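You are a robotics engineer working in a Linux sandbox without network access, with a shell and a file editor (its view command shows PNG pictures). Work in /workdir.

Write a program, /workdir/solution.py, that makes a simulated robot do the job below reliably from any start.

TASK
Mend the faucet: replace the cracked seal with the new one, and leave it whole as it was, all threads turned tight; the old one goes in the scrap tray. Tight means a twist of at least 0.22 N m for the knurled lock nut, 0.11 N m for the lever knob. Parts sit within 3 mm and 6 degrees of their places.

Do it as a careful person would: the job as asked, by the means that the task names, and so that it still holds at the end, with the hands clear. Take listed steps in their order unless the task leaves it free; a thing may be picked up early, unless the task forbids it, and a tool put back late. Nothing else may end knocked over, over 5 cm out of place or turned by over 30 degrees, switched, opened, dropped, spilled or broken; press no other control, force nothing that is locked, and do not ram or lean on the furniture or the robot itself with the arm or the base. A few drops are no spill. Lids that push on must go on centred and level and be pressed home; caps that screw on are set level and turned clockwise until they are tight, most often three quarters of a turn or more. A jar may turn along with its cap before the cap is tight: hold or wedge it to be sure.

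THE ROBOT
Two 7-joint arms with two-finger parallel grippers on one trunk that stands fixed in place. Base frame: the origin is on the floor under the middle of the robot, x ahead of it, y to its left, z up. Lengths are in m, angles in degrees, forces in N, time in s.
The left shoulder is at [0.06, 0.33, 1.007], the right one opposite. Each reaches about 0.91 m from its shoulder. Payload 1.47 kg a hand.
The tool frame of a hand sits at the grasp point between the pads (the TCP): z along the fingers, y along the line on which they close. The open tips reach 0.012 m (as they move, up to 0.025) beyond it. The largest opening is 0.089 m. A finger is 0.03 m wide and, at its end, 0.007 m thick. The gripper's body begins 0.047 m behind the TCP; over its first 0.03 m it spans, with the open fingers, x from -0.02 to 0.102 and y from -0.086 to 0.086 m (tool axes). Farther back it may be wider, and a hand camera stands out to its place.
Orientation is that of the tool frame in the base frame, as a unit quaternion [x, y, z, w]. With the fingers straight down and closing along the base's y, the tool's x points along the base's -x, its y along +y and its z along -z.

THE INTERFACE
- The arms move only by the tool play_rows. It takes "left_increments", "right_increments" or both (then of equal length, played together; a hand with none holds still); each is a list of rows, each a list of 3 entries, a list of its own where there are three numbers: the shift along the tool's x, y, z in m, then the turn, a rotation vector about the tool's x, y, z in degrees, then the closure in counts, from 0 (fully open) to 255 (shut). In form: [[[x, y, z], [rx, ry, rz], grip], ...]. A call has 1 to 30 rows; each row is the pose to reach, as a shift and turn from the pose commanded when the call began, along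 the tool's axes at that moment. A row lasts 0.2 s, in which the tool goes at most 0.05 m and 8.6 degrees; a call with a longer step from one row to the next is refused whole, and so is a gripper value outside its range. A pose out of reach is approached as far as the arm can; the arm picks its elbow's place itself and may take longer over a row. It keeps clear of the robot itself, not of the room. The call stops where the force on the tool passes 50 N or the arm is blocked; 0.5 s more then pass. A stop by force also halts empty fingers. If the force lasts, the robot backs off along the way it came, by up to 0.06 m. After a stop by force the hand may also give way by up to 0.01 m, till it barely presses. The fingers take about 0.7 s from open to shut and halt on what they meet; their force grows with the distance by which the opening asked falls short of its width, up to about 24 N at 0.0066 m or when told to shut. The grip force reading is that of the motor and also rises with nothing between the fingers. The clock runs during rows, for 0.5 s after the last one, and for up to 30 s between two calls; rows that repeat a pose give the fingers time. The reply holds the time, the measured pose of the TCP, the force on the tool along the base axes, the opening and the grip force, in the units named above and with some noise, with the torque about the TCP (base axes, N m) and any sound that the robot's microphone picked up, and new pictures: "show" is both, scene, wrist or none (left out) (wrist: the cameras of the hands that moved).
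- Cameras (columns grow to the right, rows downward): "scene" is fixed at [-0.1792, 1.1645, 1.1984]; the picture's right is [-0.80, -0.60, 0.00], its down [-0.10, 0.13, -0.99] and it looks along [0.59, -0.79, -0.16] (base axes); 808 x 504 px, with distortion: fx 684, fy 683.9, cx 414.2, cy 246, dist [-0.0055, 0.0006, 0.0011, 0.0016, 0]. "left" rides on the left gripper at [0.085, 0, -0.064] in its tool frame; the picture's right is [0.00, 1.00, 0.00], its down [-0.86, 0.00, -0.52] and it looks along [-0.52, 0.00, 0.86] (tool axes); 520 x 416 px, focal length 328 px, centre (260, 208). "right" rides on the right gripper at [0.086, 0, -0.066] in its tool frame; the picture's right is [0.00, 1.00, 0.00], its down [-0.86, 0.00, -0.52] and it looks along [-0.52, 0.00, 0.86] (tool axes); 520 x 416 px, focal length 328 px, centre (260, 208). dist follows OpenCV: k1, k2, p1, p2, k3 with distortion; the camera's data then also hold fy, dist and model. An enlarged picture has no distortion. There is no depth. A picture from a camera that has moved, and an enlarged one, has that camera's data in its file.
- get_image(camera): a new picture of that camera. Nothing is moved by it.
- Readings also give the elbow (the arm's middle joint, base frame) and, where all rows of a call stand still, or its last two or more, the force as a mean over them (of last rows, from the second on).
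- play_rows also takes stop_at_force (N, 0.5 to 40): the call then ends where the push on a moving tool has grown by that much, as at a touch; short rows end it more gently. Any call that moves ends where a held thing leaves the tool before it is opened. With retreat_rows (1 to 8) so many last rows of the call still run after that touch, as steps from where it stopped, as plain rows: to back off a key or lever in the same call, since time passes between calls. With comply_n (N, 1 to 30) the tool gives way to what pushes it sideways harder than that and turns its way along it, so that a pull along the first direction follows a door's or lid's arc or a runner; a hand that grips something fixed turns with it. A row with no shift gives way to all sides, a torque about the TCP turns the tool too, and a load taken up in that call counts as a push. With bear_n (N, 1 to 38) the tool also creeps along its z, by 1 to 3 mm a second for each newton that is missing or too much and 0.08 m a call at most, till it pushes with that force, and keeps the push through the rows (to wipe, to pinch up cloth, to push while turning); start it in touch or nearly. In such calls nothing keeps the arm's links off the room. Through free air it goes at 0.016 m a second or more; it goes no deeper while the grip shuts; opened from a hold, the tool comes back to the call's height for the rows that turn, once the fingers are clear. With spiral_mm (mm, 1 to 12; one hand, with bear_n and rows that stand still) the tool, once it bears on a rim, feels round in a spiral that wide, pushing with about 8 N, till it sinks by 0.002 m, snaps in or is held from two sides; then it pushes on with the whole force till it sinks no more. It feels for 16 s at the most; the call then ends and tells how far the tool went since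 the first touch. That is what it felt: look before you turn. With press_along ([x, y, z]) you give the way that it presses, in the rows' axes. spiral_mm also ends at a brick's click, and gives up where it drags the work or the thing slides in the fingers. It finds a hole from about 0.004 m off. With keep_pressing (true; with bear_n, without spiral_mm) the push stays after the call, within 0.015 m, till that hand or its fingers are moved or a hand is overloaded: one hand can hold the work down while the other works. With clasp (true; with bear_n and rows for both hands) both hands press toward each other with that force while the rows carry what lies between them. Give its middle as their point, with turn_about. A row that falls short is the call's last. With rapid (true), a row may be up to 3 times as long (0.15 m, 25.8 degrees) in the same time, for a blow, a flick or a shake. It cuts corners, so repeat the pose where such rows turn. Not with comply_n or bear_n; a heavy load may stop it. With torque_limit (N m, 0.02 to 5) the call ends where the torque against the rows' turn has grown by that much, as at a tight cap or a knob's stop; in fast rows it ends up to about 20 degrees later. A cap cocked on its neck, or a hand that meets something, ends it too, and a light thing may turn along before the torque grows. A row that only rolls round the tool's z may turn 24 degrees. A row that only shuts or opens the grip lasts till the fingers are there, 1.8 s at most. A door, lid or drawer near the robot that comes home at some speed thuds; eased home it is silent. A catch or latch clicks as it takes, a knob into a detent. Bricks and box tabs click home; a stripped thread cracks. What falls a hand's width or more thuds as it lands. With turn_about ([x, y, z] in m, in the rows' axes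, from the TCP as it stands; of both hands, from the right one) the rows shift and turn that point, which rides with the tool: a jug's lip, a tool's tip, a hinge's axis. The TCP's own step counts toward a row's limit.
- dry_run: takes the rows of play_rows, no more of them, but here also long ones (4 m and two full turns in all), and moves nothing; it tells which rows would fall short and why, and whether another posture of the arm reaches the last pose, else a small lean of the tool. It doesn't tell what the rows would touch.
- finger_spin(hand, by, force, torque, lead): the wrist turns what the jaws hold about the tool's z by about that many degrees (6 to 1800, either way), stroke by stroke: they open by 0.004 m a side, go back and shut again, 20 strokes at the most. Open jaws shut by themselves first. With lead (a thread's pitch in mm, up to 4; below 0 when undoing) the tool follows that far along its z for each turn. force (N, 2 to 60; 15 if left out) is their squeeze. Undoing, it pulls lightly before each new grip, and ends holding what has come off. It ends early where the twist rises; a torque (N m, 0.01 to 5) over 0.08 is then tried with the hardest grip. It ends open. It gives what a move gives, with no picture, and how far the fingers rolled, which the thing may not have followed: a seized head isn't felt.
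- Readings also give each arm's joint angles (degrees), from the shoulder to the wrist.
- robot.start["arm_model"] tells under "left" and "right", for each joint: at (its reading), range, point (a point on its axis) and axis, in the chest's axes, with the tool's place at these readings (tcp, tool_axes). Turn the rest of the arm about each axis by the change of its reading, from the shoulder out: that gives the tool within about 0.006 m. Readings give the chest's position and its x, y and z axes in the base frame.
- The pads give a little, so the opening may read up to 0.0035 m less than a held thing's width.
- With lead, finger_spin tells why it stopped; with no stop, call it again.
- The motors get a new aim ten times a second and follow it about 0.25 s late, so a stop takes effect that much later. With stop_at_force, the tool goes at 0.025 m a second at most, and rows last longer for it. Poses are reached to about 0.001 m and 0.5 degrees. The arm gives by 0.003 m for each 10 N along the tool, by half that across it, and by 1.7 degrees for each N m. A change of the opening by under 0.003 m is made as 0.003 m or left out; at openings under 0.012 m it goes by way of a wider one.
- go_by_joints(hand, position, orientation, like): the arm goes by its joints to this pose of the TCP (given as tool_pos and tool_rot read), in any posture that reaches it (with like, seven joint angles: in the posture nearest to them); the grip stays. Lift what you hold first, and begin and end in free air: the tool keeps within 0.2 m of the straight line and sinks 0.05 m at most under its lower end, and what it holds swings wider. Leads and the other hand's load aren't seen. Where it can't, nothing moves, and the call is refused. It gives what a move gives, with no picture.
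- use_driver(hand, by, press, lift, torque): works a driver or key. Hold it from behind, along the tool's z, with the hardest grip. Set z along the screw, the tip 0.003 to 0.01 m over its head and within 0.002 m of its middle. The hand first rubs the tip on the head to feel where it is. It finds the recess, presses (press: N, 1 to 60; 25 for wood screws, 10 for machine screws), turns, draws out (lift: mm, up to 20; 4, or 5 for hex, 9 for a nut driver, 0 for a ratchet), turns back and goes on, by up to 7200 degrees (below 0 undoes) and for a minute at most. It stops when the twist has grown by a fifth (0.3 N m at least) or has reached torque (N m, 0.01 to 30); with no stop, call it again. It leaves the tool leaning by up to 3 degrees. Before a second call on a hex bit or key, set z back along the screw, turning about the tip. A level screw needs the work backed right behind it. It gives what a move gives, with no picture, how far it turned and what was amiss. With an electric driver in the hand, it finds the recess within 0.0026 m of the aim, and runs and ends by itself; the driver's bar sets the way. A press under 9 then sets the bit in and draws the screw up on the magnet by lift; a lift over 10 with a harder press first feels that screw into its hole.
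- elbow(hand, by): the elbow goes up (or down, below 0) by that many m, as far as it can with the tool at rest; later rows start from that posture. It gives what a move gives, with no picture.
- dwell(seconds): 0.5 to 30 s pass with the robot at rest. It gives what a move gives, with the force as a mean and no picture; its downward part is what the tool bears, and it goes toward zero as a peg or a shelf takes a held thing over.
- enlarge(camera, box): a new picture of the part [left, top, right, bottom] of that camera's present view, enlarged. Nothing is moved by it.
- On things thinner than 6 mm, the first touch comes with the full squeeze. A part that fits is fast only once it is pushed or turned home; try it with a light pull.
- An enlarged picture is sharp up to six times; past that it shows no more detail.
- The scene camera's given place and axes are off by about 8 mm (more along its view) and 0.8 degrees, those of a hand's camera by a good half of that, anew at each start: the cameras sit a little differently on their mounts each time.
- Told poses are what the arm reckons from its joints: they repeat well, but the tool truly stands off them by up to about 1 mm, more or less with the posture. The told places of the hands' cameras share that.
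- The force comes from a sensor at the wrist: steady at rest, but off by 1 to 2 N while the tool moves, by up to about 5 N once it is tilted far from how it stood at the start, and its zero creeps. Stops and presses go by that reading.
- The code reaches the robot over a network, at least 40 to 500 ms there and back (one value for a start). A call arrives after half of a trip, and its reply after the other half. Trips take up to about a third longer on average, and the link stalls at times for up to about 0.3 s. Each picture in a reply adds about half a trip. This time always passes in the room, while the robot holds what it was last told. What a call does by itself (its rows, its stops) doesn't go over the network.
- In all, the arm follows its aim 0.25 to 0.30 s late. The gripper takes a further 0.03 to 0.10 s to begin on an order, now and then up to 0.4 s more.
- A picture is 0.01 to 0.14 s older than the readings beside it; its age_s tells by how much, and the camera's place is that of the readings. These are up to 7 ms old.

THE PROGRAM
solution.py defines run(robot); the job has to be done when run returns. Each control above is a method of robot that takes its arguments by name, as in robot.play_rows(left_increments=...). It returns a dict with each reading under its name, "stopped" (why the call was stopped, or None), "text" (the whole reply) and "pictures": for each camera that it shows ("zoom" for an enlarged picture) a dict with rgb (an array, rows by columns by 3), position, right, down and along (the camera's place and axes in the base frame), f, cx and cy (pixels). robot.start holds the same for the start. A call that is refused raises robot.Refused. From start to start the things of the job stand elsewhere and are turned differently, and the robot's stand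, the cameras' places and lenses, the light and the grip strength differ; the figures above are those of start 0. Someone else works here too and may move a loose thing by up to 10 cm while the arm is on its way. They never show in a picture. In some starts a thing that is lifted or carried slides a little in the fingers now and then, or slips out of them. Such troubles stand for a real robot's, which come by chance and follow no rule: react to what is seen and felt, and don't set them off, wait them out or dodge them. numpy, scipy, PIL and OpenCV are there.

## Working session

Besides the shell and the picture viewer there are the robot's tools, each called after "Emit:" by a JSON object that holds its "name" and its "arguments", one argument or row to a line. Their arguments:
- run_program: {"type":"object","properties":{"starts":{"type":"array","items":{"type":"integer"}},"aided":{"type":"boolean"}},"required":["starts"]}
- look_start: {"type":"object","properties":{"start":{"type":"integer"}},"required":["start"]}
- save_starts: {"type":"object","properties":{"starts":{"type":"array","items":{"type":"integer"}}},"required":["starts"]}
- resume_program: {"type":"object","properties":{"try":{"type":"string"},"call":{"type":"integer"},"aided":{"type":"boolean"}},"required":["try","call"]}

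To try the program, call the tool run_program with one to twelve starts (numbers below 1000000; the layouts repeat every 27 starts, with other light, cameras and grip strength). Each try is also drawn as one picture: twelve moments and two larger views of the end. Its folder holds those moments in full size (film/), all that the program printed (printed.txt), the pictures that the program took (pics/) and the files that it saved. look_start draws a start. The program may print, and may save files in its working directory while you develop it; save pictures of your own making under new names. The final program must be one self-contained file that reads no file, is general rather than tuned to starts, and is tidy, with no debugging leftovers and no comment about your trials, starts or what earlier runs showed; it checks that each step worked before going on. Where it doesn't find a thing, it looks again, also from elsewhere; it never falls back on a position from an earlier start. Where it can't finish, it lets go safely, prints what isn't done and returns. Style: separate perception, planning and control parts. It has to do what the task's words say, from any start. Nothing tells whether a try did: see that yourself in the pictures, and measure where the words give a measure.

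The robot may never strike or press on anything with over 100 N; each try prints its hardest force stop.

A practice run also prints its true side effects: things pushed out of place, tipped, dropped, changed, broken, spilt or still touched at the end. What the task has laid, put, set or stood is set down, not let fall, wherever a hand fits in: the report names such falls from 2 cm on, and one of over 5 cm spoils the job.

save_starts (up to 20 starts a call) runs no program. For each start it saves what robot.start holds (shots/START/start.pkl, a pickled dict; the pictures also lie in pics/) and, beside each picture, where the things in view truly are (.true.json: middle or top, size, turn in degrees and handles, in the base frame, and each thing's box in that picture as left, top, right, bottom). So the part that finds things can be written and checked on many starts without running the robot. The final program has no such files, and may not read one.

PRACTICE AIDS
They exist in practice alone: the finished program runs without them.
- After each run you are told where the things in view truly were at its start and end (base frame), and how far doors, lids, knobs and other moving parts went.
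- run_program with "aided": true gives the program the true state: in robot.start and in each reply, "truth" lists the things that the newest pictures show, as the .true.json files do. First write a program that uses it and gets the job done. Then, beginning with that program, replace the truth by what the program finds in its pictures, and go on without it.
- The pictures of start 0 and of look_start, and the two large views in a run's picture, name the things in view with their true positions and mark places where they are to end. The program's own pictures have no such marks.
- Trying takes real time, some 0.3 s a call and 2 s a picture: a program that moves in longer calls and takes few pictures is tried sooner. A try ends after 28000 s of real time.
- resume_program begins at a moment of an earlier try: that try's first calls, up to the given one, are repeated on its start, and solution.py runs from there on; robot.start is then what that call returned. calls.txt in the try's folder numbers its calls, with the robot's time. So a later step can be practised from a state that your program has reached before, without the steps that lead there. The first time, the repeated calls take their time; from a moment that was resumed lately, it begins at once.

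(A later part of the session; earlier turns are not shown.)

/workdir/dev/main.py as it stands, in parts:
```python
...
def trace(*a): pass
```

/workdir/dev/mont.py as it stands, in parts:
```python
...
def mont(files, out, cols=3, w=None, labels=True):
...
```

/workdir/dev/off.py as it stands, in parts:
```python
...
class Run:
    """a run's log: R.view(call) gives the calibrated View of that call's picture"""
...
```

```bash
cd /workdir/runs; ls 049_start37; for d in 049_*; do echo "== $d $(wc -l < $d/calls.txt)"; grep -E "^.{0,14}(started|dropped|twists|swept|elbow|spout yaw)" $d/trace.txt | cut -c1-200; done
```

```text
calls.txt
film
film.png
log.pkl
pics
printed.txt
solution.py
trace.txt
== 049_start37 791
[359 678s] elbow [ 67.3  30.8 -49.8  90.4  -3.2  52.8  61.9] [ 40.2  23.1 -14.4  89.5 -25.3  56.2  74.8] [0.2701 0.3543 0.0158]
[531 974s] spout yaw 111.3 0.5845
[554 1018s] started [ 3.  -1.5 -1.5] [0.04 0.08 0.04]
[578 1172s] twists [0.   0.17 0.57]
[586 1183s] spout yaw 110.8 0.6034
[638 1265s] dropped faucet lever <[ 0.5326 -0.0567  0.7901] yaw -54.6 lean 0.2>
[713 1412s] elbow [-30.2 -70.6  60.5 157.6  52.   27.5   4.5] [  8.4 -43.1  17.4 157.9 -49.1  26.2  76.7] [ 0.0894 -0.1653 -0.0307]
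[724 1430s] elbow [ -20.4   21.9   47.6  136.9 -120.8   48.   140. ] [ -12.    19.2   38.9  136.3 -119.7   44.7  141.3] [ 0.5918 -0.1964  0.4216]
[727 1435s] elbow [-19.1  -2.8  40.2 131.3 -30.6  29.   58.5] [-19.1  -2.7  40.2 131.3 -30.7  29.1  58.5] [-0.14   -0.0214 -0.305 ]
[759 1490s] started [1.6 3.  0.6] [-0.02 -0.02  0.  ]
[783 1641s] twists [0.   0.02 0.16]
== 049_start55 722
[121 224s] elbow [ 40.1  39.3 -40.5  66.9  24.8  81.9  77.6] [ 37.3  37.8 -35.4  67.2  21.3  80.9  79.2] [ 0.1577  0.4796 -0.4991]
[370 647s] elbow [ 67.2  28.8 -53.2  94.6  -3.9  51.6  62.5] [ 46.   21.4 -25.9  93.9 -21.4  54.   73.2] [ 0.0415 -0.4837  0.4237]
[535 911s] spout yaw 110.3 0.6255
[549 934s] spout yaw 110.8 0.671
[572 975s] started [ 3.  -2.2 -4. ] [ 0.09 -0.01  0.04]
[598 1135s] twists [0.   0.13 0.1  0.4 ]
[607 1146s] spout yaw 110.2 0.6278
[692 1272s] started [-0.6 -3.5  1.4] [0.29 0.22 0.02]
[715 1421s] twists [0.   0.17]
== 049_start57 762
[548 908s] spout yaw 154.7 0.7089
[563 928s] spout yaw 156 0.7408
[588 972s] started [-0.1 -0.7  1.7] [-0.14 -0.08 -0.01]
[612 1120s] twists [0.   0.18 0.41]
[620 1130s] spout yaw 154.1 0.7007
[727 1294s] started [ 0.1 -1.   2.3] [0.11 0.   0.  ]
[754 1445s] twists [0.   0.13 0.1  0.07 0.18]
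== 049_start58 797
[270 517s] elbow [ 40.3  37.7 -45.3  72.2  26.5  80.1  75.8] [ 25.5  32.  -21.3  73.1  11.7  76.8  83.5] [-0.3149 -0.0541 -0.0963]
[561 997s] spout yaw 110 0.665
[576 1022s] spout yaw 111.2 0.6751
[602 1070s] started [-0.5 -1.2  2.4] [ 0.18  0.08 -0.02]
[681 1280s] twists [ 0.    0.07  0.12  0.12  0.04  0.15  0.07  0.09  0.09 -0.01  0.07  0.11 -0.03  0.02  0.01  0.09  0.08  0.01  0.04  0.03  0.12  0.13  0.17  0.13  0.24 -0.02  0.    0.02  0.14  0.42]
[690 1291s] spout yaw 110 0.6619
[768 1420s] started [ 3.  -0.3  1.3] [-0.05  0.01  0.01]
[790 1570s] twists [0.   0.17]
== 049_start59 740
[371 635s] elbow [ 70.7  33.2 -55.1  89.7   1.5  53.5  58.9] [ 58.   26.7 -37.1  89.4 -12.6  54.4  67.4] [-0.0012 -0.5182  0.1634]
[460 784s] elbow [ 64.5  29.6 -45.9  90.4  -6.3  52.7  63.9] [ 58.2  27.  -37.4  90.2 -12.4  53.2  67.6] [0.1389 0.3785 0.7608]
[551 910s] spout yaw 110.2 0.634
[568 936s] spout yaw 111 0.5285
[591 976s] started [ 0.2 -3.1  1.5] [0.05 0.02 0.04]
[614 1122s] twists [0.   0.11 0.4 ]
[623 1133s] spout yaw 110.6 0.6062
[708 1258s] started [ 5.3 -0.8 -0.3] [-0.02  0.09  0.03]
[733 1407s] twists [0.   0.04 0.18]
== 049_start60 734
[266 555s] elbow [ 42.4  40.2 -43.8  67.7  26.8  81.8  76.5] [ 25.2  34.1 -14.8  68.7   8.4  78.1  85.7] [-0.197   0.597  -0.0991]
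[525 1037s] spout yaw 111.9 0.6624
[553 1091s] started [-1.1  0.   2.2] [0.08 0.04 0.01]
[613 1292s] twists [ 0.    0.1   0.14 -0.14 -0.13 -0.1   0.06 -0.16  0.09 -0.17 -0.13 -0.25 -0.11 -0.02  0.02  0.    0.03  0.   -0.06  0.24  0.41]
[621 1304s] spout yaw 111.4 0.6605
[706 1455s] started [-0.3 -1.1  2. ] [ 0.15 -0.06  0.  ]
[727 1606s] twists [0.   0.18]
== 049_start61 783
[367 683s] elbow [ 69.3  35.9 -50.9  83.2   1.3  55.8  58.9] [ 57.1  29.9 -32.6  83.  -13.   56.7  67.1] [-0.3972 -0.4746  0.2842]
[544 984s] spout yaw 111.1 0.6712
[563 1012s] dropped knurled lock nut <[0.6783 0.3072 0.7917] yaw -1.9 lean 0.2>
[567 1020s] elbow [ 50.6  14.4 -43.  110.7 -21.8  41.7  67.3] [ 50.5  14.3 -42.9 110.6 -21.7  41.7  67.2] [0.0629 0.07   0.1753]
[571 1024s] elbow [ 50.9  14.3 -43.2 110.9 -22.5  41.5  67.9] [ 50.9  14.3 -43.2 110.9 -22.5  41.5  67.9] [-0.1097  0.0833 -0.0855]
[572 1025s] elbow [ 50.9  14.3 -43.2 110.9 -22.5  41.5  67.9] [ 50.9  14.3 -43.2 110.9 -22.5  41.5  67.9] [-0.0695  0.0528 -0.0542]
[597 1070s] started [-4.8  3.2  2.3] [-0.01  0.05  0.04]
[630 1230s] twists [ 0.   -0.28 -0.25  0.01 -0.1  -0.12  0.43]
[641 1246s] spout yaw 109.8 0.6767
[659 1273s] dropped dome cover <[0.5026 0.1469 0.7914] yaw -22.6 lean 0.2>
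[749 1419s] started [-2.3  2.2  2.8] [-0.03  0.1   0.02]
[773 1570s] twists [0.   0.01 0.16]
== 049_start62 925
[480 905s] elbow [ 61.2  25.3 -44.6  94.9 -11.1  51.7  67.2] [ 51.3  22.2 -32.1  94.7 -18.7  52.8  71.8] [-0.0413  0.5713 -0.0095]
[561 1036s] spout yaw 112.1 0.6143
[582 1078s] started [-0.8 -0.9  1.8] [ 0.1  -0.06  0.  ]
[647 1278s] twists [ 0.    0.23 -0.1   0.23 -0.09 -0.23  0.04  0.02 -0.24 -0.06  0.14  0.02  0.04 -0.02 -0.18 -0.13  0.02 -0.11  0.01 -0.03  0.23  0.09  0.14  0.34]
[655 1288s] spout yaw 111.7 0.6274
[670 1322s] spout yaw 111.6 0.6279
[724 1400s] twists [ 0.    0.03  0.02  0.16  0.17  0.13 -0.13 -0.18  0.08 -0.09 -0.09 -0.17 -0.1  -0.1  -0.03 -0.12  0.02 -0.11  0.04  0.    0.42]
[734 1414s] spout yaw 111.7 0.6316
[749 1448s] spout yaw 111.5 0.6141
[801 1523s] twists [ 0.    0.19  0.09  0.24  0.2   0.19  0.16  0.09  0.14 -0.17  0.   -0.03 -0.08 -0.17 -0.24 -0.26 -0.13  0.09  0.1   0.41]
[896 1678s] started [0.1 0.2 1.7] [-0.03 -0.01  0.03]
[917 1827s] twists [0.   0.19]
== 049_start63 829
[302 610s] dropped glide ring <[0.5028 0.0585 0.8574] yaw -31.3 lean 0.1>
[415 779s] elbow [ 56.9  22.5 -48.5  98.8 -11.6  51.5  67.4] [ 47.1  19.3 -36.4  98.4 -18.7  52.8  71.8] [ 0.3307 -0.523   0.7399]
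[510 953s] elbow [ 55.8  22.  -47.   99.3 -13.3  51.2  68.5] [ 46.   19.1 -34.9  99.  -20.   52.5  72.7] [-0.1829 -0.0192  0.3124]
[592 1087s] spout yaw 111.4 0.6551
[648 1190s] elbow [ 53.3 -90.4 -56.4 150.2 -36.5  67.4 -33.4] [-10.5 -41.  -15.9 149.7  37.3  68.8 -96.6] [-0.2081  0.0249 -0.1571]
[681 1250s] started [ 0.1  3.2 -1.9] [-0.02  0.11  0.04]
[706 1404s] twists [0.   0.12 0.19 0.46]
[714 1415s] spout yaw 109.6 0.6882
[799 1560s] started [-3.6  0.2  1. ] [0.18 0.3  0.02]
[822 1721s] twists [0.   0.18]
== 049_start64 805
[289 544s] elbow [ 42.3  -1.4 -45.2 111.3  -1.4  69.1   0.9] [ 42.3  -1.4 -45.2 111.3  -1.4  69.1   0.9] [-0.021   0.161   0.2005]
[302 562s] elbow [ 37.8  16.9 -41.9 126.3  16.5  41.8 -11.9] [ 16.4  13.8 -20.2 126.3   7.1  40.9  -5.3] [ 0.1716  0.2271 -0.69  ]
[362 650s] elbow [ 61.9  28.2 -42.3  90.   -9.1  53.5  65.3] [ 56.2  26.2 -34.7  89.8 -14.3  54.1  68.3] [ 0.0079 -0.2131  0.2828]
[397 704s] elbow [ 87.9  45.8 -53.8  91.1 -34.4  32.2  91.9] [ 72.2  36.8 -30.4  88.9 -57.2  41.7 103. ] [-0.3073 -0.3313  0.3646]
[626 1079s] spout yaw 111.2 0.5867
[651 1122s] started [ 0.  -0.1  0.9] [-0.04  0.14 -0.01]
[673 1273s] twists [0.   0.33]
[682 1284s] spout yaw 110.4 0.6143
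[771 1421s] started [ 4.2 -1.6  0. ] [-0.05  0.11  0.  ]
[796 1573s] twists [0.   0.04 0.   0.23]
== 049_start65 745
[266 550s] elbow [ 40.1  37.1 -44.   72.8  25.4  79.6  76.6] [ 22.6  31.3 -16.5  73.5   8.8  76.4  85.3] [-0.398   0.1079  0.3996]
[413 820s] elbow [ 40.2 -47.4 -53.4 145.7  -6.1  62.6 -80.1] [   9.9  -30.2  -28.3  145.1   19.    65.3 -102.3] [ 0.1646  0.0816 -0.4589]
[418 835s] elbow [-77.9 -53.8  83.8 110.6  22.5  81.7  90. ] [-88.  -13.3 112.5 111.  -15.5  79.3 122. ] [ 0.053  -0.4059  0.5499]
[421 840s] elbow [-87.8 -12.9 112.2 111.2 -15.4  79.  122. ] [-87.8 -12.9 112.2 111.2 -15.4  79.1 122. ] [-0.0743 -0.1864  0.2011]
[422 841s] elbow [-87.8 -12.9 112.2 111.2 -15.4  79.1 122. ] [-87.8 -12.9 112.2 111.2 -15.4  79.1 122. ] [-0.0472 -0.1186  0.1279]
[424 849s] elbow [-92.   70.  100.3 114.6 -60.1  60.3 -14.9] [-86.4  13.2  72.7 118.8  19.   39.5 -66.6] [-0.2828  0.1164  0.1263]
[428 854s] elbow [-86.5  13.3  72.8 118.8  18.8  39.5 -66.4] [-56.9   6.   40.7 117.9  31.6  42.9 -75.1] [-0.073   0.4094 -0.2788]
[429 855s] elbow [-56.9   6.   40.7 117.9  31.6  42.9 -75.1] [-57.    6.   40.9 117.9  31.5  42.9 -75. ] [ 0.1551 -0.1482 -0.2715]
[559 1086s] spout yaw 112.7 0.5454
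[574 1114s] spout yaw 111.6 0.5941
[598 1162s] started [-1.6  3.5  1.4] [-0.01  0.    0.07]
[620 1319s] twists [0.   0.31]
[628 1330s] spout yaw 110.5 0.6024
[712 1478s] started [ 0.4 -0.1  2.6] [0.04 0.01 0.03]
[737 1635s] twists [0.   0.14 0.16]
== 049_start66 748
[145 316s] dropped faucet lever <[0.6706 0.1101 0.9393] yaw -89.9 lean 0.0>
[563 1169s] spout yaw 110.3 0.6453
[578 1197s] spout yaw 110.9 0.5796
[602 1250s] started [-3.  -0.5  1.1] [-0.16  0.07  0.  ]
[623 1405s] twists [0.   0.33]
[632 1419s] spout yaw 109.4 0.627
[718 1581s] started [ 4.3 -3.4  1.7] [ 0.1   0.12 -0.01]
[740 1735s] twists [0.   0.19]
```

```bash
cd /workdir/dev; cat off.py; cat build.py; cat mont.py
```

```text
"""offline helpers"""
import main,pickle,glob,json,re
from main import *
from mont import mont
np.set_printoptions(precision=4,suppress=True,linewidth=200,legacy='1.25')
def verbose(on=True): main.trace=(lambda *a: print('   ',*[f'{x:.4g}' if isinstance(x,float) else f'<{x.origin.round(4)} yaw {x.yaw:.1f} lean {x.lean:.1f}>' if isinstance(x,Pose) else x for x in a])) if on else (lambda *a:None)
def pic(path):
    d=json.load(open(path.replace('.png','.json'))); d['rgb']=cv2.imread(path)[:,:,::-1].copy(); return d
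def camera_of(start):
    d=pickle.load(open(f'/workdir/shots/{start}/start.pkl','rb'))
    return HandCamera(d['pictures']['left'],Pose(d['left_tool_pos'],Rotation.from_quat(d['left_tool_rot']).as_matrix()))
def draw(view,items,bodies=(),zoom=1):
    im=np.ascontiguousarray(cv2.resize(view.rgb[:,:,::-1].astype(np.uint8),None,fx=zoom,fy=zoom,interpolation=cv2.INTER_CUBIC))
    for shape,pose,*col in items:
        P,D=shape.edges(pose.to_local(view.pose.origin)); W=pose.to_world(P); ok=~hidden(view,W,[(shape,pose),*bodies])
        for u in (view.project(W[ok])+.5)*zoom-.5: cv2.circle(im,(int(u[0]*16),int(u[1]*16)),16,col[0] if col else (0,255,0),-1,cv2.LINE_AA,4)
    return im
def rim_map(items,rs,zs,arc=None):
    """items: (view,pose); mean edge support of circles (r,z) in mm"""
    M=np.zeros((len(zs),len(rs))); a=np.linspace(0,360,120,endpoint=False)
    for v,pose in items:
        aa=a if arc is None else azimuth(pose.to_local(v.pose.origin))+np.linspace(*arc,60)
        for i,r in enumerate(rs):
            M[:,i]+=edge_support(v,r/1000*heading(aa),heading(aa+90),pose,np.array([slide(pose.axes[:,2]*z/1000) for z in zs]),1,.12)
    return M/len(items)
def rim_peaks(M,rs,zs,n=10):
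    pk=np.argwhere(ndimage.maximum_filter(M,7)==M); pk=sorted(pk,key=lambda p:-M[tuple(p)])[:n]
    return [(round(float(rs[j]),1),round(float(zs[i]),1),round(float(M[i,j]),2)) for i,j in pk]
PARTS={p.name:p for p in (KNOB,LEVER,DOME,NUT,GLIDE,TOP_SEAL,OLD_SEAL,NEW_SEAL,SPOUT)}
class Run:
    """a run's log: R.view(call) gives the calibrated View of that call's picture"""
    def __init__(s,name):
        s.dir=(glob.glob(f'/workdir/runs/{name}')+glob.glob(f'/workdir/runs/{name}*'))[0]; s.S=pickle.load(open(s.dir+'/log.pkl','rb')); s.log=s.S['log']
        st=s.log[0][2]; s.state=pickle.loads(s.S['extra'][min(s.S['extra'])]) if s.S['extra'] else None
        s.side=s.state['side'] if s.state else 'left'
        s.cam=HandCamera(pic(s.dir+f'/pics/000_{s.side}.png'),Pose(st[s.side+'_tool_pos'],Rotation.from_quat(st[s.side+'_tool_rot']).as_matrix()))
        if s.state: s.cam.mount=Pose(*s.state['mount']); s.cam.wood=s.state['wood']; s.foot=s.state['foot']
        files=sorted(f for f in glob.glob(s.dir+'/pics/*.png') if not f.split('/')[-1].startswith('000')); files.sort(key=lambda f:int(f.split('/')[-1].split('_')[0]))
        calls=[i for i,l in enumerate(s.log) if i and l[2].get('pictures')]
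        s.files=dict(zip(calls,files[-len(calls):]))
    def view(s,n):
        w=[l[2][s.side+'_gripper_width'] for l in s.log[:n+1] if s.side+'_gripper_width' in l[2]][-1]
        return s.cam.view(pic(s.files[n]),w)
    def truth(s,n): return {t['name']:t for t in s.log[n][2].get('truth') or []}
    def bench(s,n):
        d=pickle.loads(s.S['extra'][max(k for k in s.S['extra'] if k<=n)]); b=Bench(d['foot'],TableMap(d['foot']),*d['yaws'],d['peg'],d['tray'] and Pose(*d['tray']),{PARTS[k]:Pose(*v) for k,v in d['places'].items()})
        b.table.bare=d['bare']; b.table._update(); return b
def known_views(runs,part):
    """(kind,view,pose) with the part at a known height"""
    out=[]
    for R in runs:
        txt=open(R.dir+'/trace.txt').read().split('\n'); last=None
        for i,l in enumerate(txt):
            m=re.match(rf'\[(\d+) \d+s\] lying {part.name} <\[(.*?)\] yaw (\S+) .*> (\S+) True',l)
            if m and int(m[1])>45: last=upright(np.array(m[2].split(),float),float(m[3])); out.append(('far',R.view(int(m[1])),last))
            m=re.match(rf'\[(\d+) \d+s\] grip {part.name}',l)
            if m:
                n=int(m[1])+1
                if any(x.startswith(f'[{n} ') and 'held' in x for x in txt[i:i+9]):
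                    v=R.view(n)
                    if v.tool.origin[2]<.8: out.append(('near',v,last))
    return out
"""build.py [final] [job file]: concatenates src/*.py into ../solution.py (with the dev harness unless 'final')."""
import sys,glob,re
final='final' in sys.argv
extra=[a for a in sys.argv[1:] if a.endswith('.py')]
txt=''.join(open(f).read() for f in sorted(glob.glob('/workdir/dev/src/*.py')))
open('/workdir/dev/main.py','w').write(txt+'\n\ndef trace(*a): pass\n')
if final:
    txt='\n'.join(l for l in txt.split('\n') if not l.lstrip().startswith('trace(')).rstrip('\n')+'\n'
else:
    txt+='\n'+''.join(open(f).read() for f in extra)+open('/workdir/dev/harness.py').read()
open('/workdir/solution.py','w').write(txt)
compile(txt,'solution.py','exec'); print('lines',txt.count('\n'))
import sys, cv2, numpy as np
def mont(files, out, cols=3, w=None, labels=True):
    ims=[cv2.imread(f) if isinstance(f,str) else f for f in files]
    if w is None: w=max(i.shape[1] for i in ims)
    ims=[cv2.resize(i,(w,int(i.shape[0]*w/i.shape[1])),interpolation=cv2.INTER_AREA if w<i.shape[1] else cv2.INTER_CUBIC) for i in ims]
    h=max(i.shape[0] for i in ims)
    rows=(len(ims)+cols-1)//cols
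    M=np.zeros((rows*h,cols*w,3),np.uint8)
    for k,i in enumerate(ims):
        if labels and isinstance(files[k],str): cv2.putText(i,files[k][-34:],(3,14),0,0.45,(0,255,255),1)
        M[(k//cols)*h:(k//cols)*h+i.shape[0],(k%cols)*w:(k%cols+1)*w]=i
    cv2.imwrite(out,M)
if __name__=='__main__':
    mont(sys.argv[4:],sys.argv[1],int(sys.argv[2]),int(sys.argv[3]))
```

```bash
cd /workdir/runs; grep -E "yaws|spout" 049_start62/trace.txt | grep -v "held" | cut -c1-220; echo; for d in 049_*; do echo $d $(grep -E "yaws" $d/trace.txt | cut -c1-100); done
```

```text
      TRUE swivel spout [0.641 0.238 0.868] yaw -70.0 tilt 0
[32 64s] yaws -89.87 0.3812 110.1 0.7129 -89.56 0.5729 [0.5447 0.078  0.    ]
      TRUE swivel spout [0.64  0.239 0.866] yaw -69.0 tilt 1
      TRUE swivel spout [0.641 0.239 0.866] yaw -69.0 tilt 1
[306 603s] ===== set the spout and its top seal on the peg
[321 628s] spout <[0.6698 0.1602 0.8177] yaw 110.2 lean 0.0> 0.6285
[324 634s] grip swivel spout 0.0203 27.5 [1.1 0.3 1.1]
      TRUE swivel spout [0.641 0.239 0.866] yaw -70.0 tilt 1
      TRUE swivel spout [0.641 0.239 1.007] yaw -70.0 tilt 2
      TRUE swivel spout [0.735 0.388 0.879] yaw -70.0 tilt 0
      TRUE swivel spout [0.735 0.388 0.861] yaw -70.0 tilt 0
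      TRUE swivel spout [0.735 0.388 0.862] yaw -70.0 tilt 0
[346 665s] enter spout -0.01251 [0. 0. 0.] [ 0.6 -0.9 -2.1]
[348 670s] seat spout 0.0004976 [1.8 2.3 4. ]
      TRUE swivel spout [0.736 0.389 0.802] yaw -70.0 tilt 1
[354 678s] spout height [0.0338 0.4327 0.9613] 0.5964
[479 904s] ===== put back the spout and its top seal
[490 921s] spout <[0.7649 0.3103 0.7527] yaw 110.6 lean 0.0> 0.4903
[493 927s] grip swivel spout 0.0203 27.9 [0.8 0.3 0.6]
      TRUE swivel spout [0.735 0.388 0.802] yaw -69.0 tilt 1
      TRUE swivel spout [0.735 0.389 0.874] yaw -69.0 tilt 1
      TRUE swivel spout [0.735 0.388 0.874] yaw -69.0 tilt 1
      TRUE swivel spout [0.639 0.238 1.012] yaw -69.0 tilt 0
      TRUE swivel spout [0.639 0.237 0.939] yaw -69.0 tilt 1
[515 958s] enter spout -0.01241 [0. 0. 0.] [ 1.1 -1.4 -2.3]
[517 964s] seat spout -0.0003487 [-1.   2.3  2.7]
      TRUE swivel spout [0.638 0.238 0.866] yaw -68.0 tilt 1
[522 970s] spout height [-0.0843 -0.3664 -2.5602] 0.6451
[561 1036s] spout yaw 112.1 0.6143
      TRUE swivel spout [0.64  0.237 0.868] yaw -69.0 tilt 0
[655 1288s] spout yaw 111.7 0.6274
[670 1322s] spout yaw 111.6 0.6279
[734 1414s] spout yaw 111.7 0.6316
[749 1448s] spout yaw 111.5 0.6141

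049_start37 [31 62s] yaws -89.86 0.3947 110.1 0.6433 -89.44 0.5936 [0.4157 0.0837 0. ]
049_start55 [30 58s] yaws -89.79 0.3774 110.2 0.7065 -89.6 0.6079 [0.3646 0.1014 0. ]
049_start57 [31 57s] yaws -44.95 0.3842 154.9 0.7247 -44.49 0.6183 [0.4406 0.1342 0. ]
049_start58 [32 63s] yaws -90.19 0.3848 110 0.7415 -90.69 0.6244 [0.4637 0.133 0. ]
049_start59 [31 58s] yaws -89.94 0.3915 110.1 0.6628 -89.44 0.5501 [0.4251 0.0996 0. ]
049_start60 [32 68s] yaws -89.84 0.3788 110.2 0.7022 -89.84 0.5717 [0.3444 0.1007 0. ]
049_start61 [31 62s] yaws -90.43 0.3574 109.9 0.6731 -90.24 0.6691 [0.4885 0.1475 0. ]
049_start62 [32 64s] yaws -89.87 0.3812 110.1 0.7129 -89.56 0.5729 [0.5447 0.078 0. ]
049_start63 [29 62s] yaws -90.09 0.3725 109.9 0.7368 -89.67 0.5542 [0.4841 0.1333 0. ]
049_start64 [32 61s] yaws -90.01 0.3764 109.7 0.6931 -89.51 0.5928 [0.4371 0.0883 0. ]
049_start65 [33 69s] yaws -90.13 0.3993 109.7 0.7093 -89.63 0.5513 [0.381 0.06 0. ]
049_start66 [30 68s] yaws -89.86 0.3632 110 0.7043 -89.78 0.5828 [0.4261 0.1162 0. ]
```

```bash
cd /workdir/runs; awk -F'[[ ]' '$2>=395 && $2<=440' 049_start65/trace.txt | cut -c1-220; echo; awk -F'[[ ]' '$2>=592 && $2<=682' 049_start63/trace.txt | cut -c1-220
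```

```text
[395 787s] at [0.6615 0.2016 0.9943] [43.8 29.5 -0.1] [ 22.6  17.6  -2.8  96.4 -31.1  56.2  79.1]
[398 791s] post [0.0194 0.6711 0.    ] 0.5403
[407 809s] at [0.3981 0.3071 0.8235] [-3.9  0.  -0.2] [ 16.5 -10.2 -13.2 154.5  -3.7  35.5   2.7]
[408 809s] lying new seal <[0.3983 0.3069 0.74  ] yaw 0.0 lean 0.0> 0 [-0.2164 -0.0684 -0.0956]
[413 820s] elbow [ 40.2 -47.4 -53.4 145.7  -6.1  62.6 -80.1] [   9.9  -30.2  -28.3  145.1   19.    65.3 -102.3] [ 0.1646  0.0816 -0.4589]
[414 822s] at [0.3867 0.3434 0.9746] [-78.9  31.    0.1] [  10.   -30.3  -28.5  145.1   18.9   65.3 -102.2]
[415 822s] lying new seal <[0.3983 0.3069 0.74  ] yaw 0.0 lean 0.0> 0 [-0.3482 -0.1138 -0.1566]
[415 822s] lying new seal <[0.3983 0.3069 0.74  ] yaw 0.0 lean 0.0> 0 [-0.3482 -0.1138 -0.1566]
[415 822s] lying new seal <[0.6692 0.2094 0.795 ] yaw 0.0 lean 0.0> 0 [-0.3482 -0.1138 -0.1566]
[418 835s] elbow [-77.9 -53.8  83.8 110.6  22.5  81.7  90. ] [-88.  -13.3 112.5 111.  -15.5  79.3 122. ] [ 0.053  -0.4059  0.5499]
[419 836s] at [0.48   0.2105 0.9754] [93.7 30.8  0.2] [-87.8 -12.9 112.2 111.2 -15.4  79.  122. ]
[420 836s] lying new seal <[0.473  0.2482 0.74  ] yaw 0.0 lean 0.0> 0 [ 0.1124  0.0156 -0.258 ]
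[420 836s] lying new seal <[0.473  0.2482 0.74  ] yaw 0.0 lean 0.0> 0 [ 0.1124  0.0156 -0.258 ]
[420 836s] lying new seal <[0.6692 0.2094 0.795 ] yaw 0.0 lean 0.0> 0 [-0.3078 -0.072   0.3342]
[421 840s] elbow [-87.8 -12.9 112.2 111.2 -15.4  79.  122. ] [-87.8 -12.9 112.2 111.2 -15.4  79.1 122. ] [-0.0743 -0.1864  0.2011]
[422 841s] elbow [-87.8 -12.9 112.2 111.2 -15.4  79.1 122. ] [-87.8 -12.9 112.2 111.2 -15.4  79.1 122. ] [-0.0472 -0.1186  0.1279]
[424 849s] elbow [-92.   70.  100.3 114.6 -60.1  60.3 -14.9] [-86.4  13.2  72.7 118.8  19.   39.5 -66.6] [-0.2828  0.1164  0.1263]
[425 850s] at [0.6056 0.4266 0.9753] [-37.4  31.1   0.1] [-86.5  13.3  72.8 118.8  18.8  39.5 -66.4]
[426 850s] lying new seal <[0.6533 0.3219 0.74  ] yaw 0.0 lean 0.0> 0.7582 [-0.3997 -0.1421 -1.2054]
[427 850s] forms new seal <[0.6533 0.3219 0.74  ] yaw 0.0 lean 0.0> [0.66] <[0.6534 0.3216 0.74  ] yaw 0.0 lean 0.0>
[428 854s] elbow [-86.5  13.3  72.8 118.8  18.8  39.5 -66.4] [-56.9   6.   40.7 117.9  31.6  42.9 -75.1] [-0.073   0.4094 -0.2788]
[429 855s] elbow [-56.9   6.   40.7 117.9  31.6  42.9 -75.1] [-57.    6.   40.9 117.9  31.5  42.9 -75. ] [ 0.1551 -0.1482 -0.2715]
[432 863s] at [0.6682 0.3288 0.8413] [44.2 -0.2 -0.2] [-20.4  36.8  25.9  90.5 -17.8  56.9  55. ]
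[433 863s] forms new seal <[0.6534 0.3216 0.74  ] yaw 0.0 lean 0.0> [0.68] <[0.6534 0.3213 0.74  ] yaw 0.0 lean 0.0>
[436 869s] at [0.6531 0.3211 0.8231] [89.1  0.1  0.1] [-14.2  34.1  18.2  96.  -13.   52.   98.2]
[437 869s] lying new seal <[0.6535 0.3216 0.74  ] yaw 0.0 lean 0.0> 0.6653 [-0.4208 -0.1141 -1.2781]
[440 876s] table touch 0.2586 True

[592 1087s] spout yaw 111.4 0.6551
[598 1098s] at [0.5037 0.3289 0.824 ] [-0.1 -0.1 -0. ] [ 28.1   9.2 -28.  133.1   6.8  39.1  -5. ]
[599 1098s] lying knurled lock nut <[0.5031 0.3292 0.7404] yaw -14.8 lean 0.0> 0.6024 [ 0.6528  0.4473 -0.5354]
[602 1105s] table touch -0.06653 True
[604 1108s] grip knurled lock nut 0 19.9 [ 0.6  0.1 -0.1]
[611 1120s] at [0.5027 0.3298 0.824 ] [-59.9   0.    0.2] [ 23.2   8.6 -23.1 133.5   5.3  38.7 -63.8]
[612 1120s] lying knurled lock nut <[0.5031 0.3292 0.7404] yaw -14.8 lean 0.0> 0 [ 0.0019  0.0193 -0.0243]
[617 1134s] at [0.5172 0.2907 0.9679] [104.8  31.1   0.2] [ 15.5  10.2   2.5 105.9 -26.2  82.9 130.5]
[618 1134s] lying knurled lock nut <[0.5604 0.398  0.7404] yaw 0.0 lean 0.0> 0.4975 [ 0.6045  0.4542 -0.4568]
[619 1134s] forms knurled lock nut <[0.5604 0.398  0.7404] yaw 0.0 lean 0.0> [0.53, 0.43] <[0.5613 0.3975 0.7404] yaw 0.0 lean 0.0>
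[625 1146s] at [0.5229 0.4321 0.9056] [142.7   0.1  -0.1] [ -1.7   4.9 -10.9 121.8   0.9  53.4 129.7]
[626 1146s] forms knurled lock nut <[0.5613 0.3975 0.7404] yaw 0.0 lean 0.0> [0.57, 0.4] <[0.562  0.3979 0.7404] yaw 0.0 lean 0.0>
[634 1162s] at [0.5583 0.3936 0.8288] [52.6 45.1  0. ] [  6.   12.5  -4.3 134.4 -85.5  34.6 129.7]
[635 1162s] lying knurled lock nut <[0.5611 0.3987 0.7404] yaw 0.0 lean 0.0> 0.5711 [ 0.6262  0.4457 -0.5422]
[638 1169s] table touch -0.1853 True
[640 1172s] grip knurled lock nut 0.0515 24.6 [ 0.9 -0.3 -0.5]
[641 1172s] held knurled lock nut [-0.0167 -0.0004  0.0235] change [-0.3118  0.4333  0.0228] [ 0.  0. -0.] 0.654 world <[0.5605 0.3987 0.7402] yaw 53.1 lean 0.0>
[648 1190s] elbow [ 53.3 -90.4 -56.4 150.2 -36.5  67.4 -33.4] [-10.5 -41.  -15.9 149.7  37.3  68.8 -96.6] [-0.2081  0.0249 -0.1571]
[650 1195s] at [0.4999 0.3352 0.844 ] [-60.   45.1  -0. ] [   2.7    5.7  -19.9  140.3   70.4   49.3 -132.8]
[651 1195s] park knurled lock nut <[0.5027 0.331  0.7404] yaw -59.9 lean 0.0> 0.084
[653 1200s] down [ 0.4956  0.3195 -0.3853]
[657 1205s] lying knurled lock nut <[0.5044 0.3302 0.7404] yaw -59.6 lean 0.0> 0.6536 [ 0.5103  0.3847 -0.5981]
[661 1214s] at [0.5042 0.3305 0.8241] [-0.1 -0.2 -0.2] [  2.9   8.3  -3.  132.9   0.9  39.   -0.9]
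[662 1214s] lying knurled lock nut <[0.5043 0.3302 0.7404] yaw -59.6 lean 0.0> 0.6042 [ 0.6488  0.4449 -0.4992]
[665 1220s] table touch 0.1335 True
[669 1226s] grip knurled lock nut 0.0515 24.8 [ 0.9 -0.5 -0.1]
[670 1226s] held knurled lock nut [-0.0008 -0.0004  0.0238] change [-1.2618  0.3734  0.2685] [-0.  0.  0.] 0.6088 world <[0.503  0.3308 0.7408] yaw 0.1 lean 0.0>
[672 1228s] held knurled lock nut [-0.0008 -0.0004  0.0239] change [-1.2776  0.424   0.2372] [0. 0. 0.] 0.6783 world <[0.5035 0.3307 0.7911] yaw 0.1 lean 0.0>
[678 1240s] at [0.6701 0.2586 0.9794] [23.3  0.  -0. ] [ 7.7 28.9 -1.4 75.8  0.7 75.4 29.6]
[679 1240s] held knurled lock nut [-0.0007 -0.0003  0.024 ] change [-1.1854  0.33    0.0569] [ 0. -0. -0.] 0.6342 world <[0.6693 0.2586 0.9554] yaw 23.3 lean 0.1>
[680 1247s] lowered knurled lock nut [0. 0. 0.] 9.634 [ 0.2  0.6 -2.3]
[681 1250s] started [ 0.1  3.2 -1.9] [-0.02  0.11  0.04]
[682 1252s] pull True 0 [ 0.7  1.3 -3.4]
```

```bash
cd /workdir/runs; for d in 049_start37 049_start57 049_start64; do grep -E "held swivel|extra|enter spout|seat spout|TRUE swivel" $d/trace.txt | cut -c1-230; echo; done
```

```text
      TRUE swivel spout [0.641 0.188 0.868] yaw -70.0 tilt 0
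      TRUE swivel spout [0.64  0.189 0.866] yaw -69.0 tilt 1
      TRUE swivel spout [0.641 0.189 0.866] yaw -69.0 tilt 1
      TRUE swivel spout [0.641 0.189 0.866] yaw -70.0 tilt 1
[322 620s] held swivel spout [0.041  0.0005 0.078 ] change [-1.0685  0.494  -0.3723] [-0.  -0.5 -0. ] 0.5157 world <[0.6693 0.1097 0.8176] yaw 110.1 lean 0.6>
[324 620s] extra 
      TRUE swivel spout [0.641 0.189 1.008] yaw -70.0 tilt 1
[327 630s] held swivel spout [0.0422 0.0004 0.0772] change [-0.6678 -0.0758  1.3066] [ 0.   1.8 -0. ] 0.6282 world <[0.6697 0.1095 0.9602] yaw 110.2 lean 1.2>
[329 630s] extra 
      TRUE swivel spout [0.75  0.343 0.879] yaw -80.0 tilt 0
[335 640s] held swivel spout [0.0421 0.0005 0.0772] change [ 0.0419  0.0341 -0.0564] [ 0. -0. -0.] 0.6526 world <[0.7645 0.2606 0.8301] yaw 100.0 lean 0.3>
[337 640s] extra 
      TRUE swivel spout [0.75  0.342 0.861] yaw -80.0 tilt 0
[340 645s] held swivel spout [0.0421 0.0005 0.0772] change [-0.0056 -0.      0.0261] [-0.  0.  0.] 0.676 world <[0.7642 0.2601 0.8121] yaw 100.1 lean 0.3>
      TRUE swivel spout [0.75  0.343 0.862] yaw -80.0 tilt 0
[342 645s] extra 
[344 651s] enter spout -0.01132 [0. 0. 0.] [ 0.8 -0.6 -4.6]
[346 657s] seat spout 3.097e-06 [-0.2 -0.5  3.6]
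      TRUE swivel spout [0.75  0.343 0.801] yaw -79.0 tilt 2
      TRUE swivel spout [0.749 0.343 0.801] yaw -79.0 tilt 2
[463 865s] held swivel spout [0.0419 0.0005 0.0765] change [-1.2227  0.4801  1.3913] [ 0.   1.1 -0. ] 0.5696 world <[0.7642 0.2592 0.7541] yaw 101.0 lean 1.2>
[465 865s] extra 
      TRUE swivel spout [0.749 0.343 0.873] yaw -79.0 tilt 2
[467 870s] held swivel spout [0.042  0.0005 0.0767] change [-0.1897  0.0553 -0.1261] [ 0.   0.2 -0. ] 0.6609 world <[0.764  0.2592 0.826 ] yaw 100.9 lean 1.4>
[469 870s] extra 
      TRUE swivel spout [0.639 0.188 1.012] yaw -69.0 tilt 0
[473 878s] held swivel spout [0.042  0.0005 0.0767] change [ 0.  0. -0.] [-0.  0.  0.] 0.6302 world <[0.6689 0.1103 0.9636] yaw 111.3 lean 0.1>
      TRUE swivel spout [0.639 0.189 1.012] yaw -69.0 tilt 0
[475 878s] extra 
      TRUE swivel spout [0.639 0.188 0.939] yaw -68.0 tilt 0
[479 888s] held swivel spout [0.0423 0.0006 0.077 ] change [-0.387   0.0413 -0.1185] [0.  0.3 0. ] 0.6513 world <[0.6697 0.1098 0.8889] yaw 111.9 lean 0.3>
[481 888s] extra 
[483 894s] enter spout -0.01208 [0. 0. 0.] [-0.1 -0.9 -4.4]
[485 901s] seat spout -0.0006657 [-0.9 -1.1  2.7]
      TRUE swivel spout [0.64  0.188 0.866] yaw -69.0 tilt 1
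      TRUE swivel spout [0.639 0.188 0.866] yaw -69.0 tilt 1
      TRUE swivel spout [0.641 0.188 0.868] yaw -70.0 tilt 0

      TRUE swivel spout [0.568 0.127 0.868] yaw -25.0 tilt 0
      TRUE swivel spout [0.567 0.126 0.866] yaw -24.0 tilt 1
      TRUE swivel spout [0.567 0.127 0.866] yaw -24.0 tilt 1
      TRUE swivel spout [0.567 0.127 0.866] yaw -25.0 tilt 1
[321 566s] held swivel spout [0.0407 0.     0.0771] change [-0.3254  0.0009  0.3437] [-0.   0.1 -0. ] 0.635 world <[0.6431 0.0915 0.8189] yaw 154.8 lean 0.5>
[323 566s] extra 
      TRUE swivel spout [0.568 0.127 1.007] yaw -25.0 tilt 1
[326 575s] held swivel spout [ 0.0416 -0.0002  0.0772] change [-0.8938 -0.1554  0.2893] [ 0.  1. -0.] 0.6437 world <[0.6445 0.0912 0.9593] yaw 154.8 lean 1.4>
      TRUE swivel spout [0.567 0.127 1.006] yaw -25.0 tilt 1
[328 575s] extra 
      TRUE swivel spout [0.536 0.218 0.879] yaw 35.0 tilt 1
[335 586s] held swivel spout [ 0.0415 -0.      0.0771] change [0.131  0.1185 0.0676] [ 0.  -0.1 -0. ] 0.6594 world <[0.6042 0.2661 0.8295] yaw -145.0 lean 0.4>
[337 586s] extra 
      TRUE swivel spout [0.536 0.218 0.862] yaw 35.0 tilt 1
[340 589s] held swivel spout [ 0.0416 -0.0001  0.0771] change [-0.0577 -0.017   0.0286] [-0.   0.1 -0. ] 0.6782 world <[0.6046 0.2659 0.812 ] yaw -145.0 lean 0.6>
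[342 589s] extra 
[344 595s] enter spout -0.01155 [0. 0. 0.] [-0.3 -0.8 -3. ]
[346 600s] seat spout 0.0001669 [-0.7 -0.3  2.8]
      TRUE swivel spout [0.536 0.217 0.801] yaw 35.0 tilt 2
      TRUE swivel spout [0.535 0.217 0.801] yaw 35.0 tilt 2
[480 812s] held swivel spout [0.041  0.0003 0.076 ] change [-0.1829  0.3126  1.3982] [0.  1.2 0. ] 0.5631 world <[0.6052 0.2657 0.7546] yaw -145.2 lean 1.1>
[482 812s] extra 
      TRUE swivel spout [0.535 0.218 0.872] yaw 35.0 tilt 2
[484 817s] held swivel spout [0.0409 0.0004 0.0761] change [ 0.0521  0.067  -0.0321] [-0. -0. -0.] 0.6812 world <[0.6052 0.2657 0.8249] yaw -145.1 lean 1.0>
[486 817s] extra 
      TRUE swivel spout [0.567 0.127 1.012] yaw -24.0 tilt 1
[490 824s] held swivel spout [0.041  0.0004 0.076 ] change [-0.0062  0.      0.0269] [-0.  0. -0.] 0.6635 world <[0.6435 0.0931 0.9638] yaw 156.4 lean 0.2>
[492 824s] extra 
      TRUE swivel spout [0.567 0.126 0.938] yaw -24.0 tilt 0
[495 830s] held swivel spout [0.0413 0.0003 0.0764] change [-0.4422 -0.0345 -0.1484] [-0.   0.5  0. ] 0.6749 world <[0.643  0.0911 0.8883] yaw 156.0 lean 0.3>
[497 830s] extra 
[499 836s] enter spout -0.01179 [0. 0. 0.] [-0.4 -0.7 -2.7]
[501 842s] seat spout 0.0003234 [-1.1  0.6  3.2]
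      TRUE swivel spout [0.567 0.128 0.866] yaw -25.0 tilt 2
      TRUE swivel spout [0.567 0.128 0.866] yaw -25.0 tilt 1
      TRUE swivel spout [0.567 0.126 0.866] yaw -24.0 tilt 1
      TRUE swivel spout [0.568 0.128 0.868] yaw -26.0 tilt 0

      TRUE swivel spout [0.641 0.188 0.868] yaw -70.0 tilt 0
      TRUE swivel spout [0.64  0.189 0.866] yaw -69.0 tilt 1
[321 590s] held swivel spout [0.0408 0.0004 0.077 ] change [-0.383   0.3753  0.456 ] [-0.   0.3 -0. ] 0.5768 world <[0.6694 0.1096 0.8181] yaw 110.5 lean 0.4>
[323 590s] extra 
      TRUE swivel spout [0.641 0.189 1.007] yaw -69.0 tilt 1
[326 599s] held swivel spout [0.0419 0.0003 0.077 ] change [-1.0196 -0.0895  0.4243] [ 0.   0.9 -0. ] 0.6384 world <[0.6705 0.109  0.9589] yaw 110.5 lean 1.3>
      TRUE swivel spout [0.64  0.189 1.007] yaw -69.0 tilt 1
[328 599s] extra 
      TRUE swivel spout [0.75  0.343 0.879] yaw -80.0 tilt 1
[335 610s] held swivel spout [0.0419 0.0003 0.077 ] change [-0.0394 -0.0004  0.0279] [-0.   0.1 -0. ] 0.6292 world <[0.7642 0.2594 0.8298] yaw 99.8 lean 0.4>
[337 610s] extra 
      TRUE swivel spout [0.75  0.342 0.862] yaw -80.0 tilt 1
[340 614s] held swivel spout [0.0419 0.0003 0.077 ] change [-0.0107 -0.      0.0277] [0. 0. 0.] 0.6247 world <[0.7647 0.2599 0.811 ] yaw 99.8 lean 0.7>
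      TRUE swivel spout [0.751 0.342 0.862] yaw -80.0 tilt 1
[342 614s] extra 
[344 621s] enter spout -0.01254 [0. 0. 0.] [ 0.7 -0.9 -4.2]
[346 626s] seat spout 0.0003739 [0.7 0.  3.1]
      TRUE swivel spout [0.75  0.343 0.801] yaw -80.0 tilt 2
[561 979s] held swivel spout [0.0415 0.0003 0.0765] change [-0.8984  0.2931  1.1957] [-0.  1.  0.] 0.5789 world <[0.7649 0.259  0.7536] yaw 100.3 lean 0.9>
[563 979s] extra 
      TRUE swivel spout [0.749 0.343 0.872] yaw -80.0 tilt 2
[565 985s] held swivel spout [0.0418 0.0002 0.0768] change [-0.3255 -0.076  -0.0809] [-0.   0.3 -0. ] 0.6612 world <[0.7644 0.259  0.8246] yaw 100.2 lean 1.2>
      TRUE swivel spout [0.75  0.343 0.872] yaw -80.0 tilt 2
[567 985s] extra 
      TRUE swivel spout [0.639 0.188 1.013] yaw -69.0 tilt 1
[572 993s] held swivel spout [0.0418 0.0002 0.0768] change [ 0.     0.017 -0.   ] [-0. -0.  0.] 0.6433 world <[0.6699 0.1096 0.9636] yaw 111.5 lean 0.1>
[574 993s] extra 
      TRUE swivel spout [0.639 0.188 0.938] yaw -69.0 tilt 0
[577 1000s] held swivel spout [0.0421 0.0002 0.0769] change [-0.3069 -0.0029 -0.0169] [ 0.   0.3 -0. ] 0.6565 world <[0.6693 0.1094 0.8882] yaw 111.0 lean 0.2>
[579 1000s] extra 
[581 1006s] enter spout -0.01173 [0. 0. 0.] [ 1.5 -0.8 -4.3]
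[583 1013s] seat spout -0.0002623 [ 1.9 -2.1  3.7]
      TRUE swivel spout [0.639 0.188 0.866] yaw -69.0 tilt 1
      TRUE swivel spout [0.639 0.188 0.866] yaw -68.0 tilt 1
      TRUE swivel spout [0.641 0.188 0.868] yaw -70.0 tilt 0
```

```bash
cd /workdir/dev; cat > t_x.py <<'E'
from off import *
R=Run('049_start37')
txt=open(R.dir+'/trace.txt').read().split('\n')
ns=[int(re.match(r'\[(\d+)',l)[1]) for l in txt if 'held swivel' in l]
print(ns)
ims=[]
for n in ns[:1]+ns[-2:]:
    ims+= [R.files[n],R.files[n+1],R.files[n+2]]
mont(ims,'/workdir/pics/x1.png',3,520)
R=Run('049_start65')
v=[n for n in R.files if 25<n<45]
print(v)
mont([R.files[n] for n in v[-3:]]+[R.files[408]],'/workdir/pics/x2.png',2,520)
E
python3 t_x.py; grep -E "lying new seal" ../runs/049_start65/trace.txt | head -3
```

```text
[322, 327, 335, 340, 463, 467, 473, 479]
[33, 36, 39]
[39 80s] lying new seal <[0.6687 0.2101 0.74  ] yaw 0.0 lean 0.0> 0 [-0.427  -0.1275 -0.1997]
[39 80s] lying new seal <[0.3983 0.3069 0.74  ] yaw 0.0 lean 0.0> 0.4735 [-0.3573 -0.1546 -1.425 ]
[408 809s] lying new seal <[0.3983 0.3069 0.74  ] yaw 0.0 lean 0.0> 0 [-0.2164 -0.0684 -0.0956]
```

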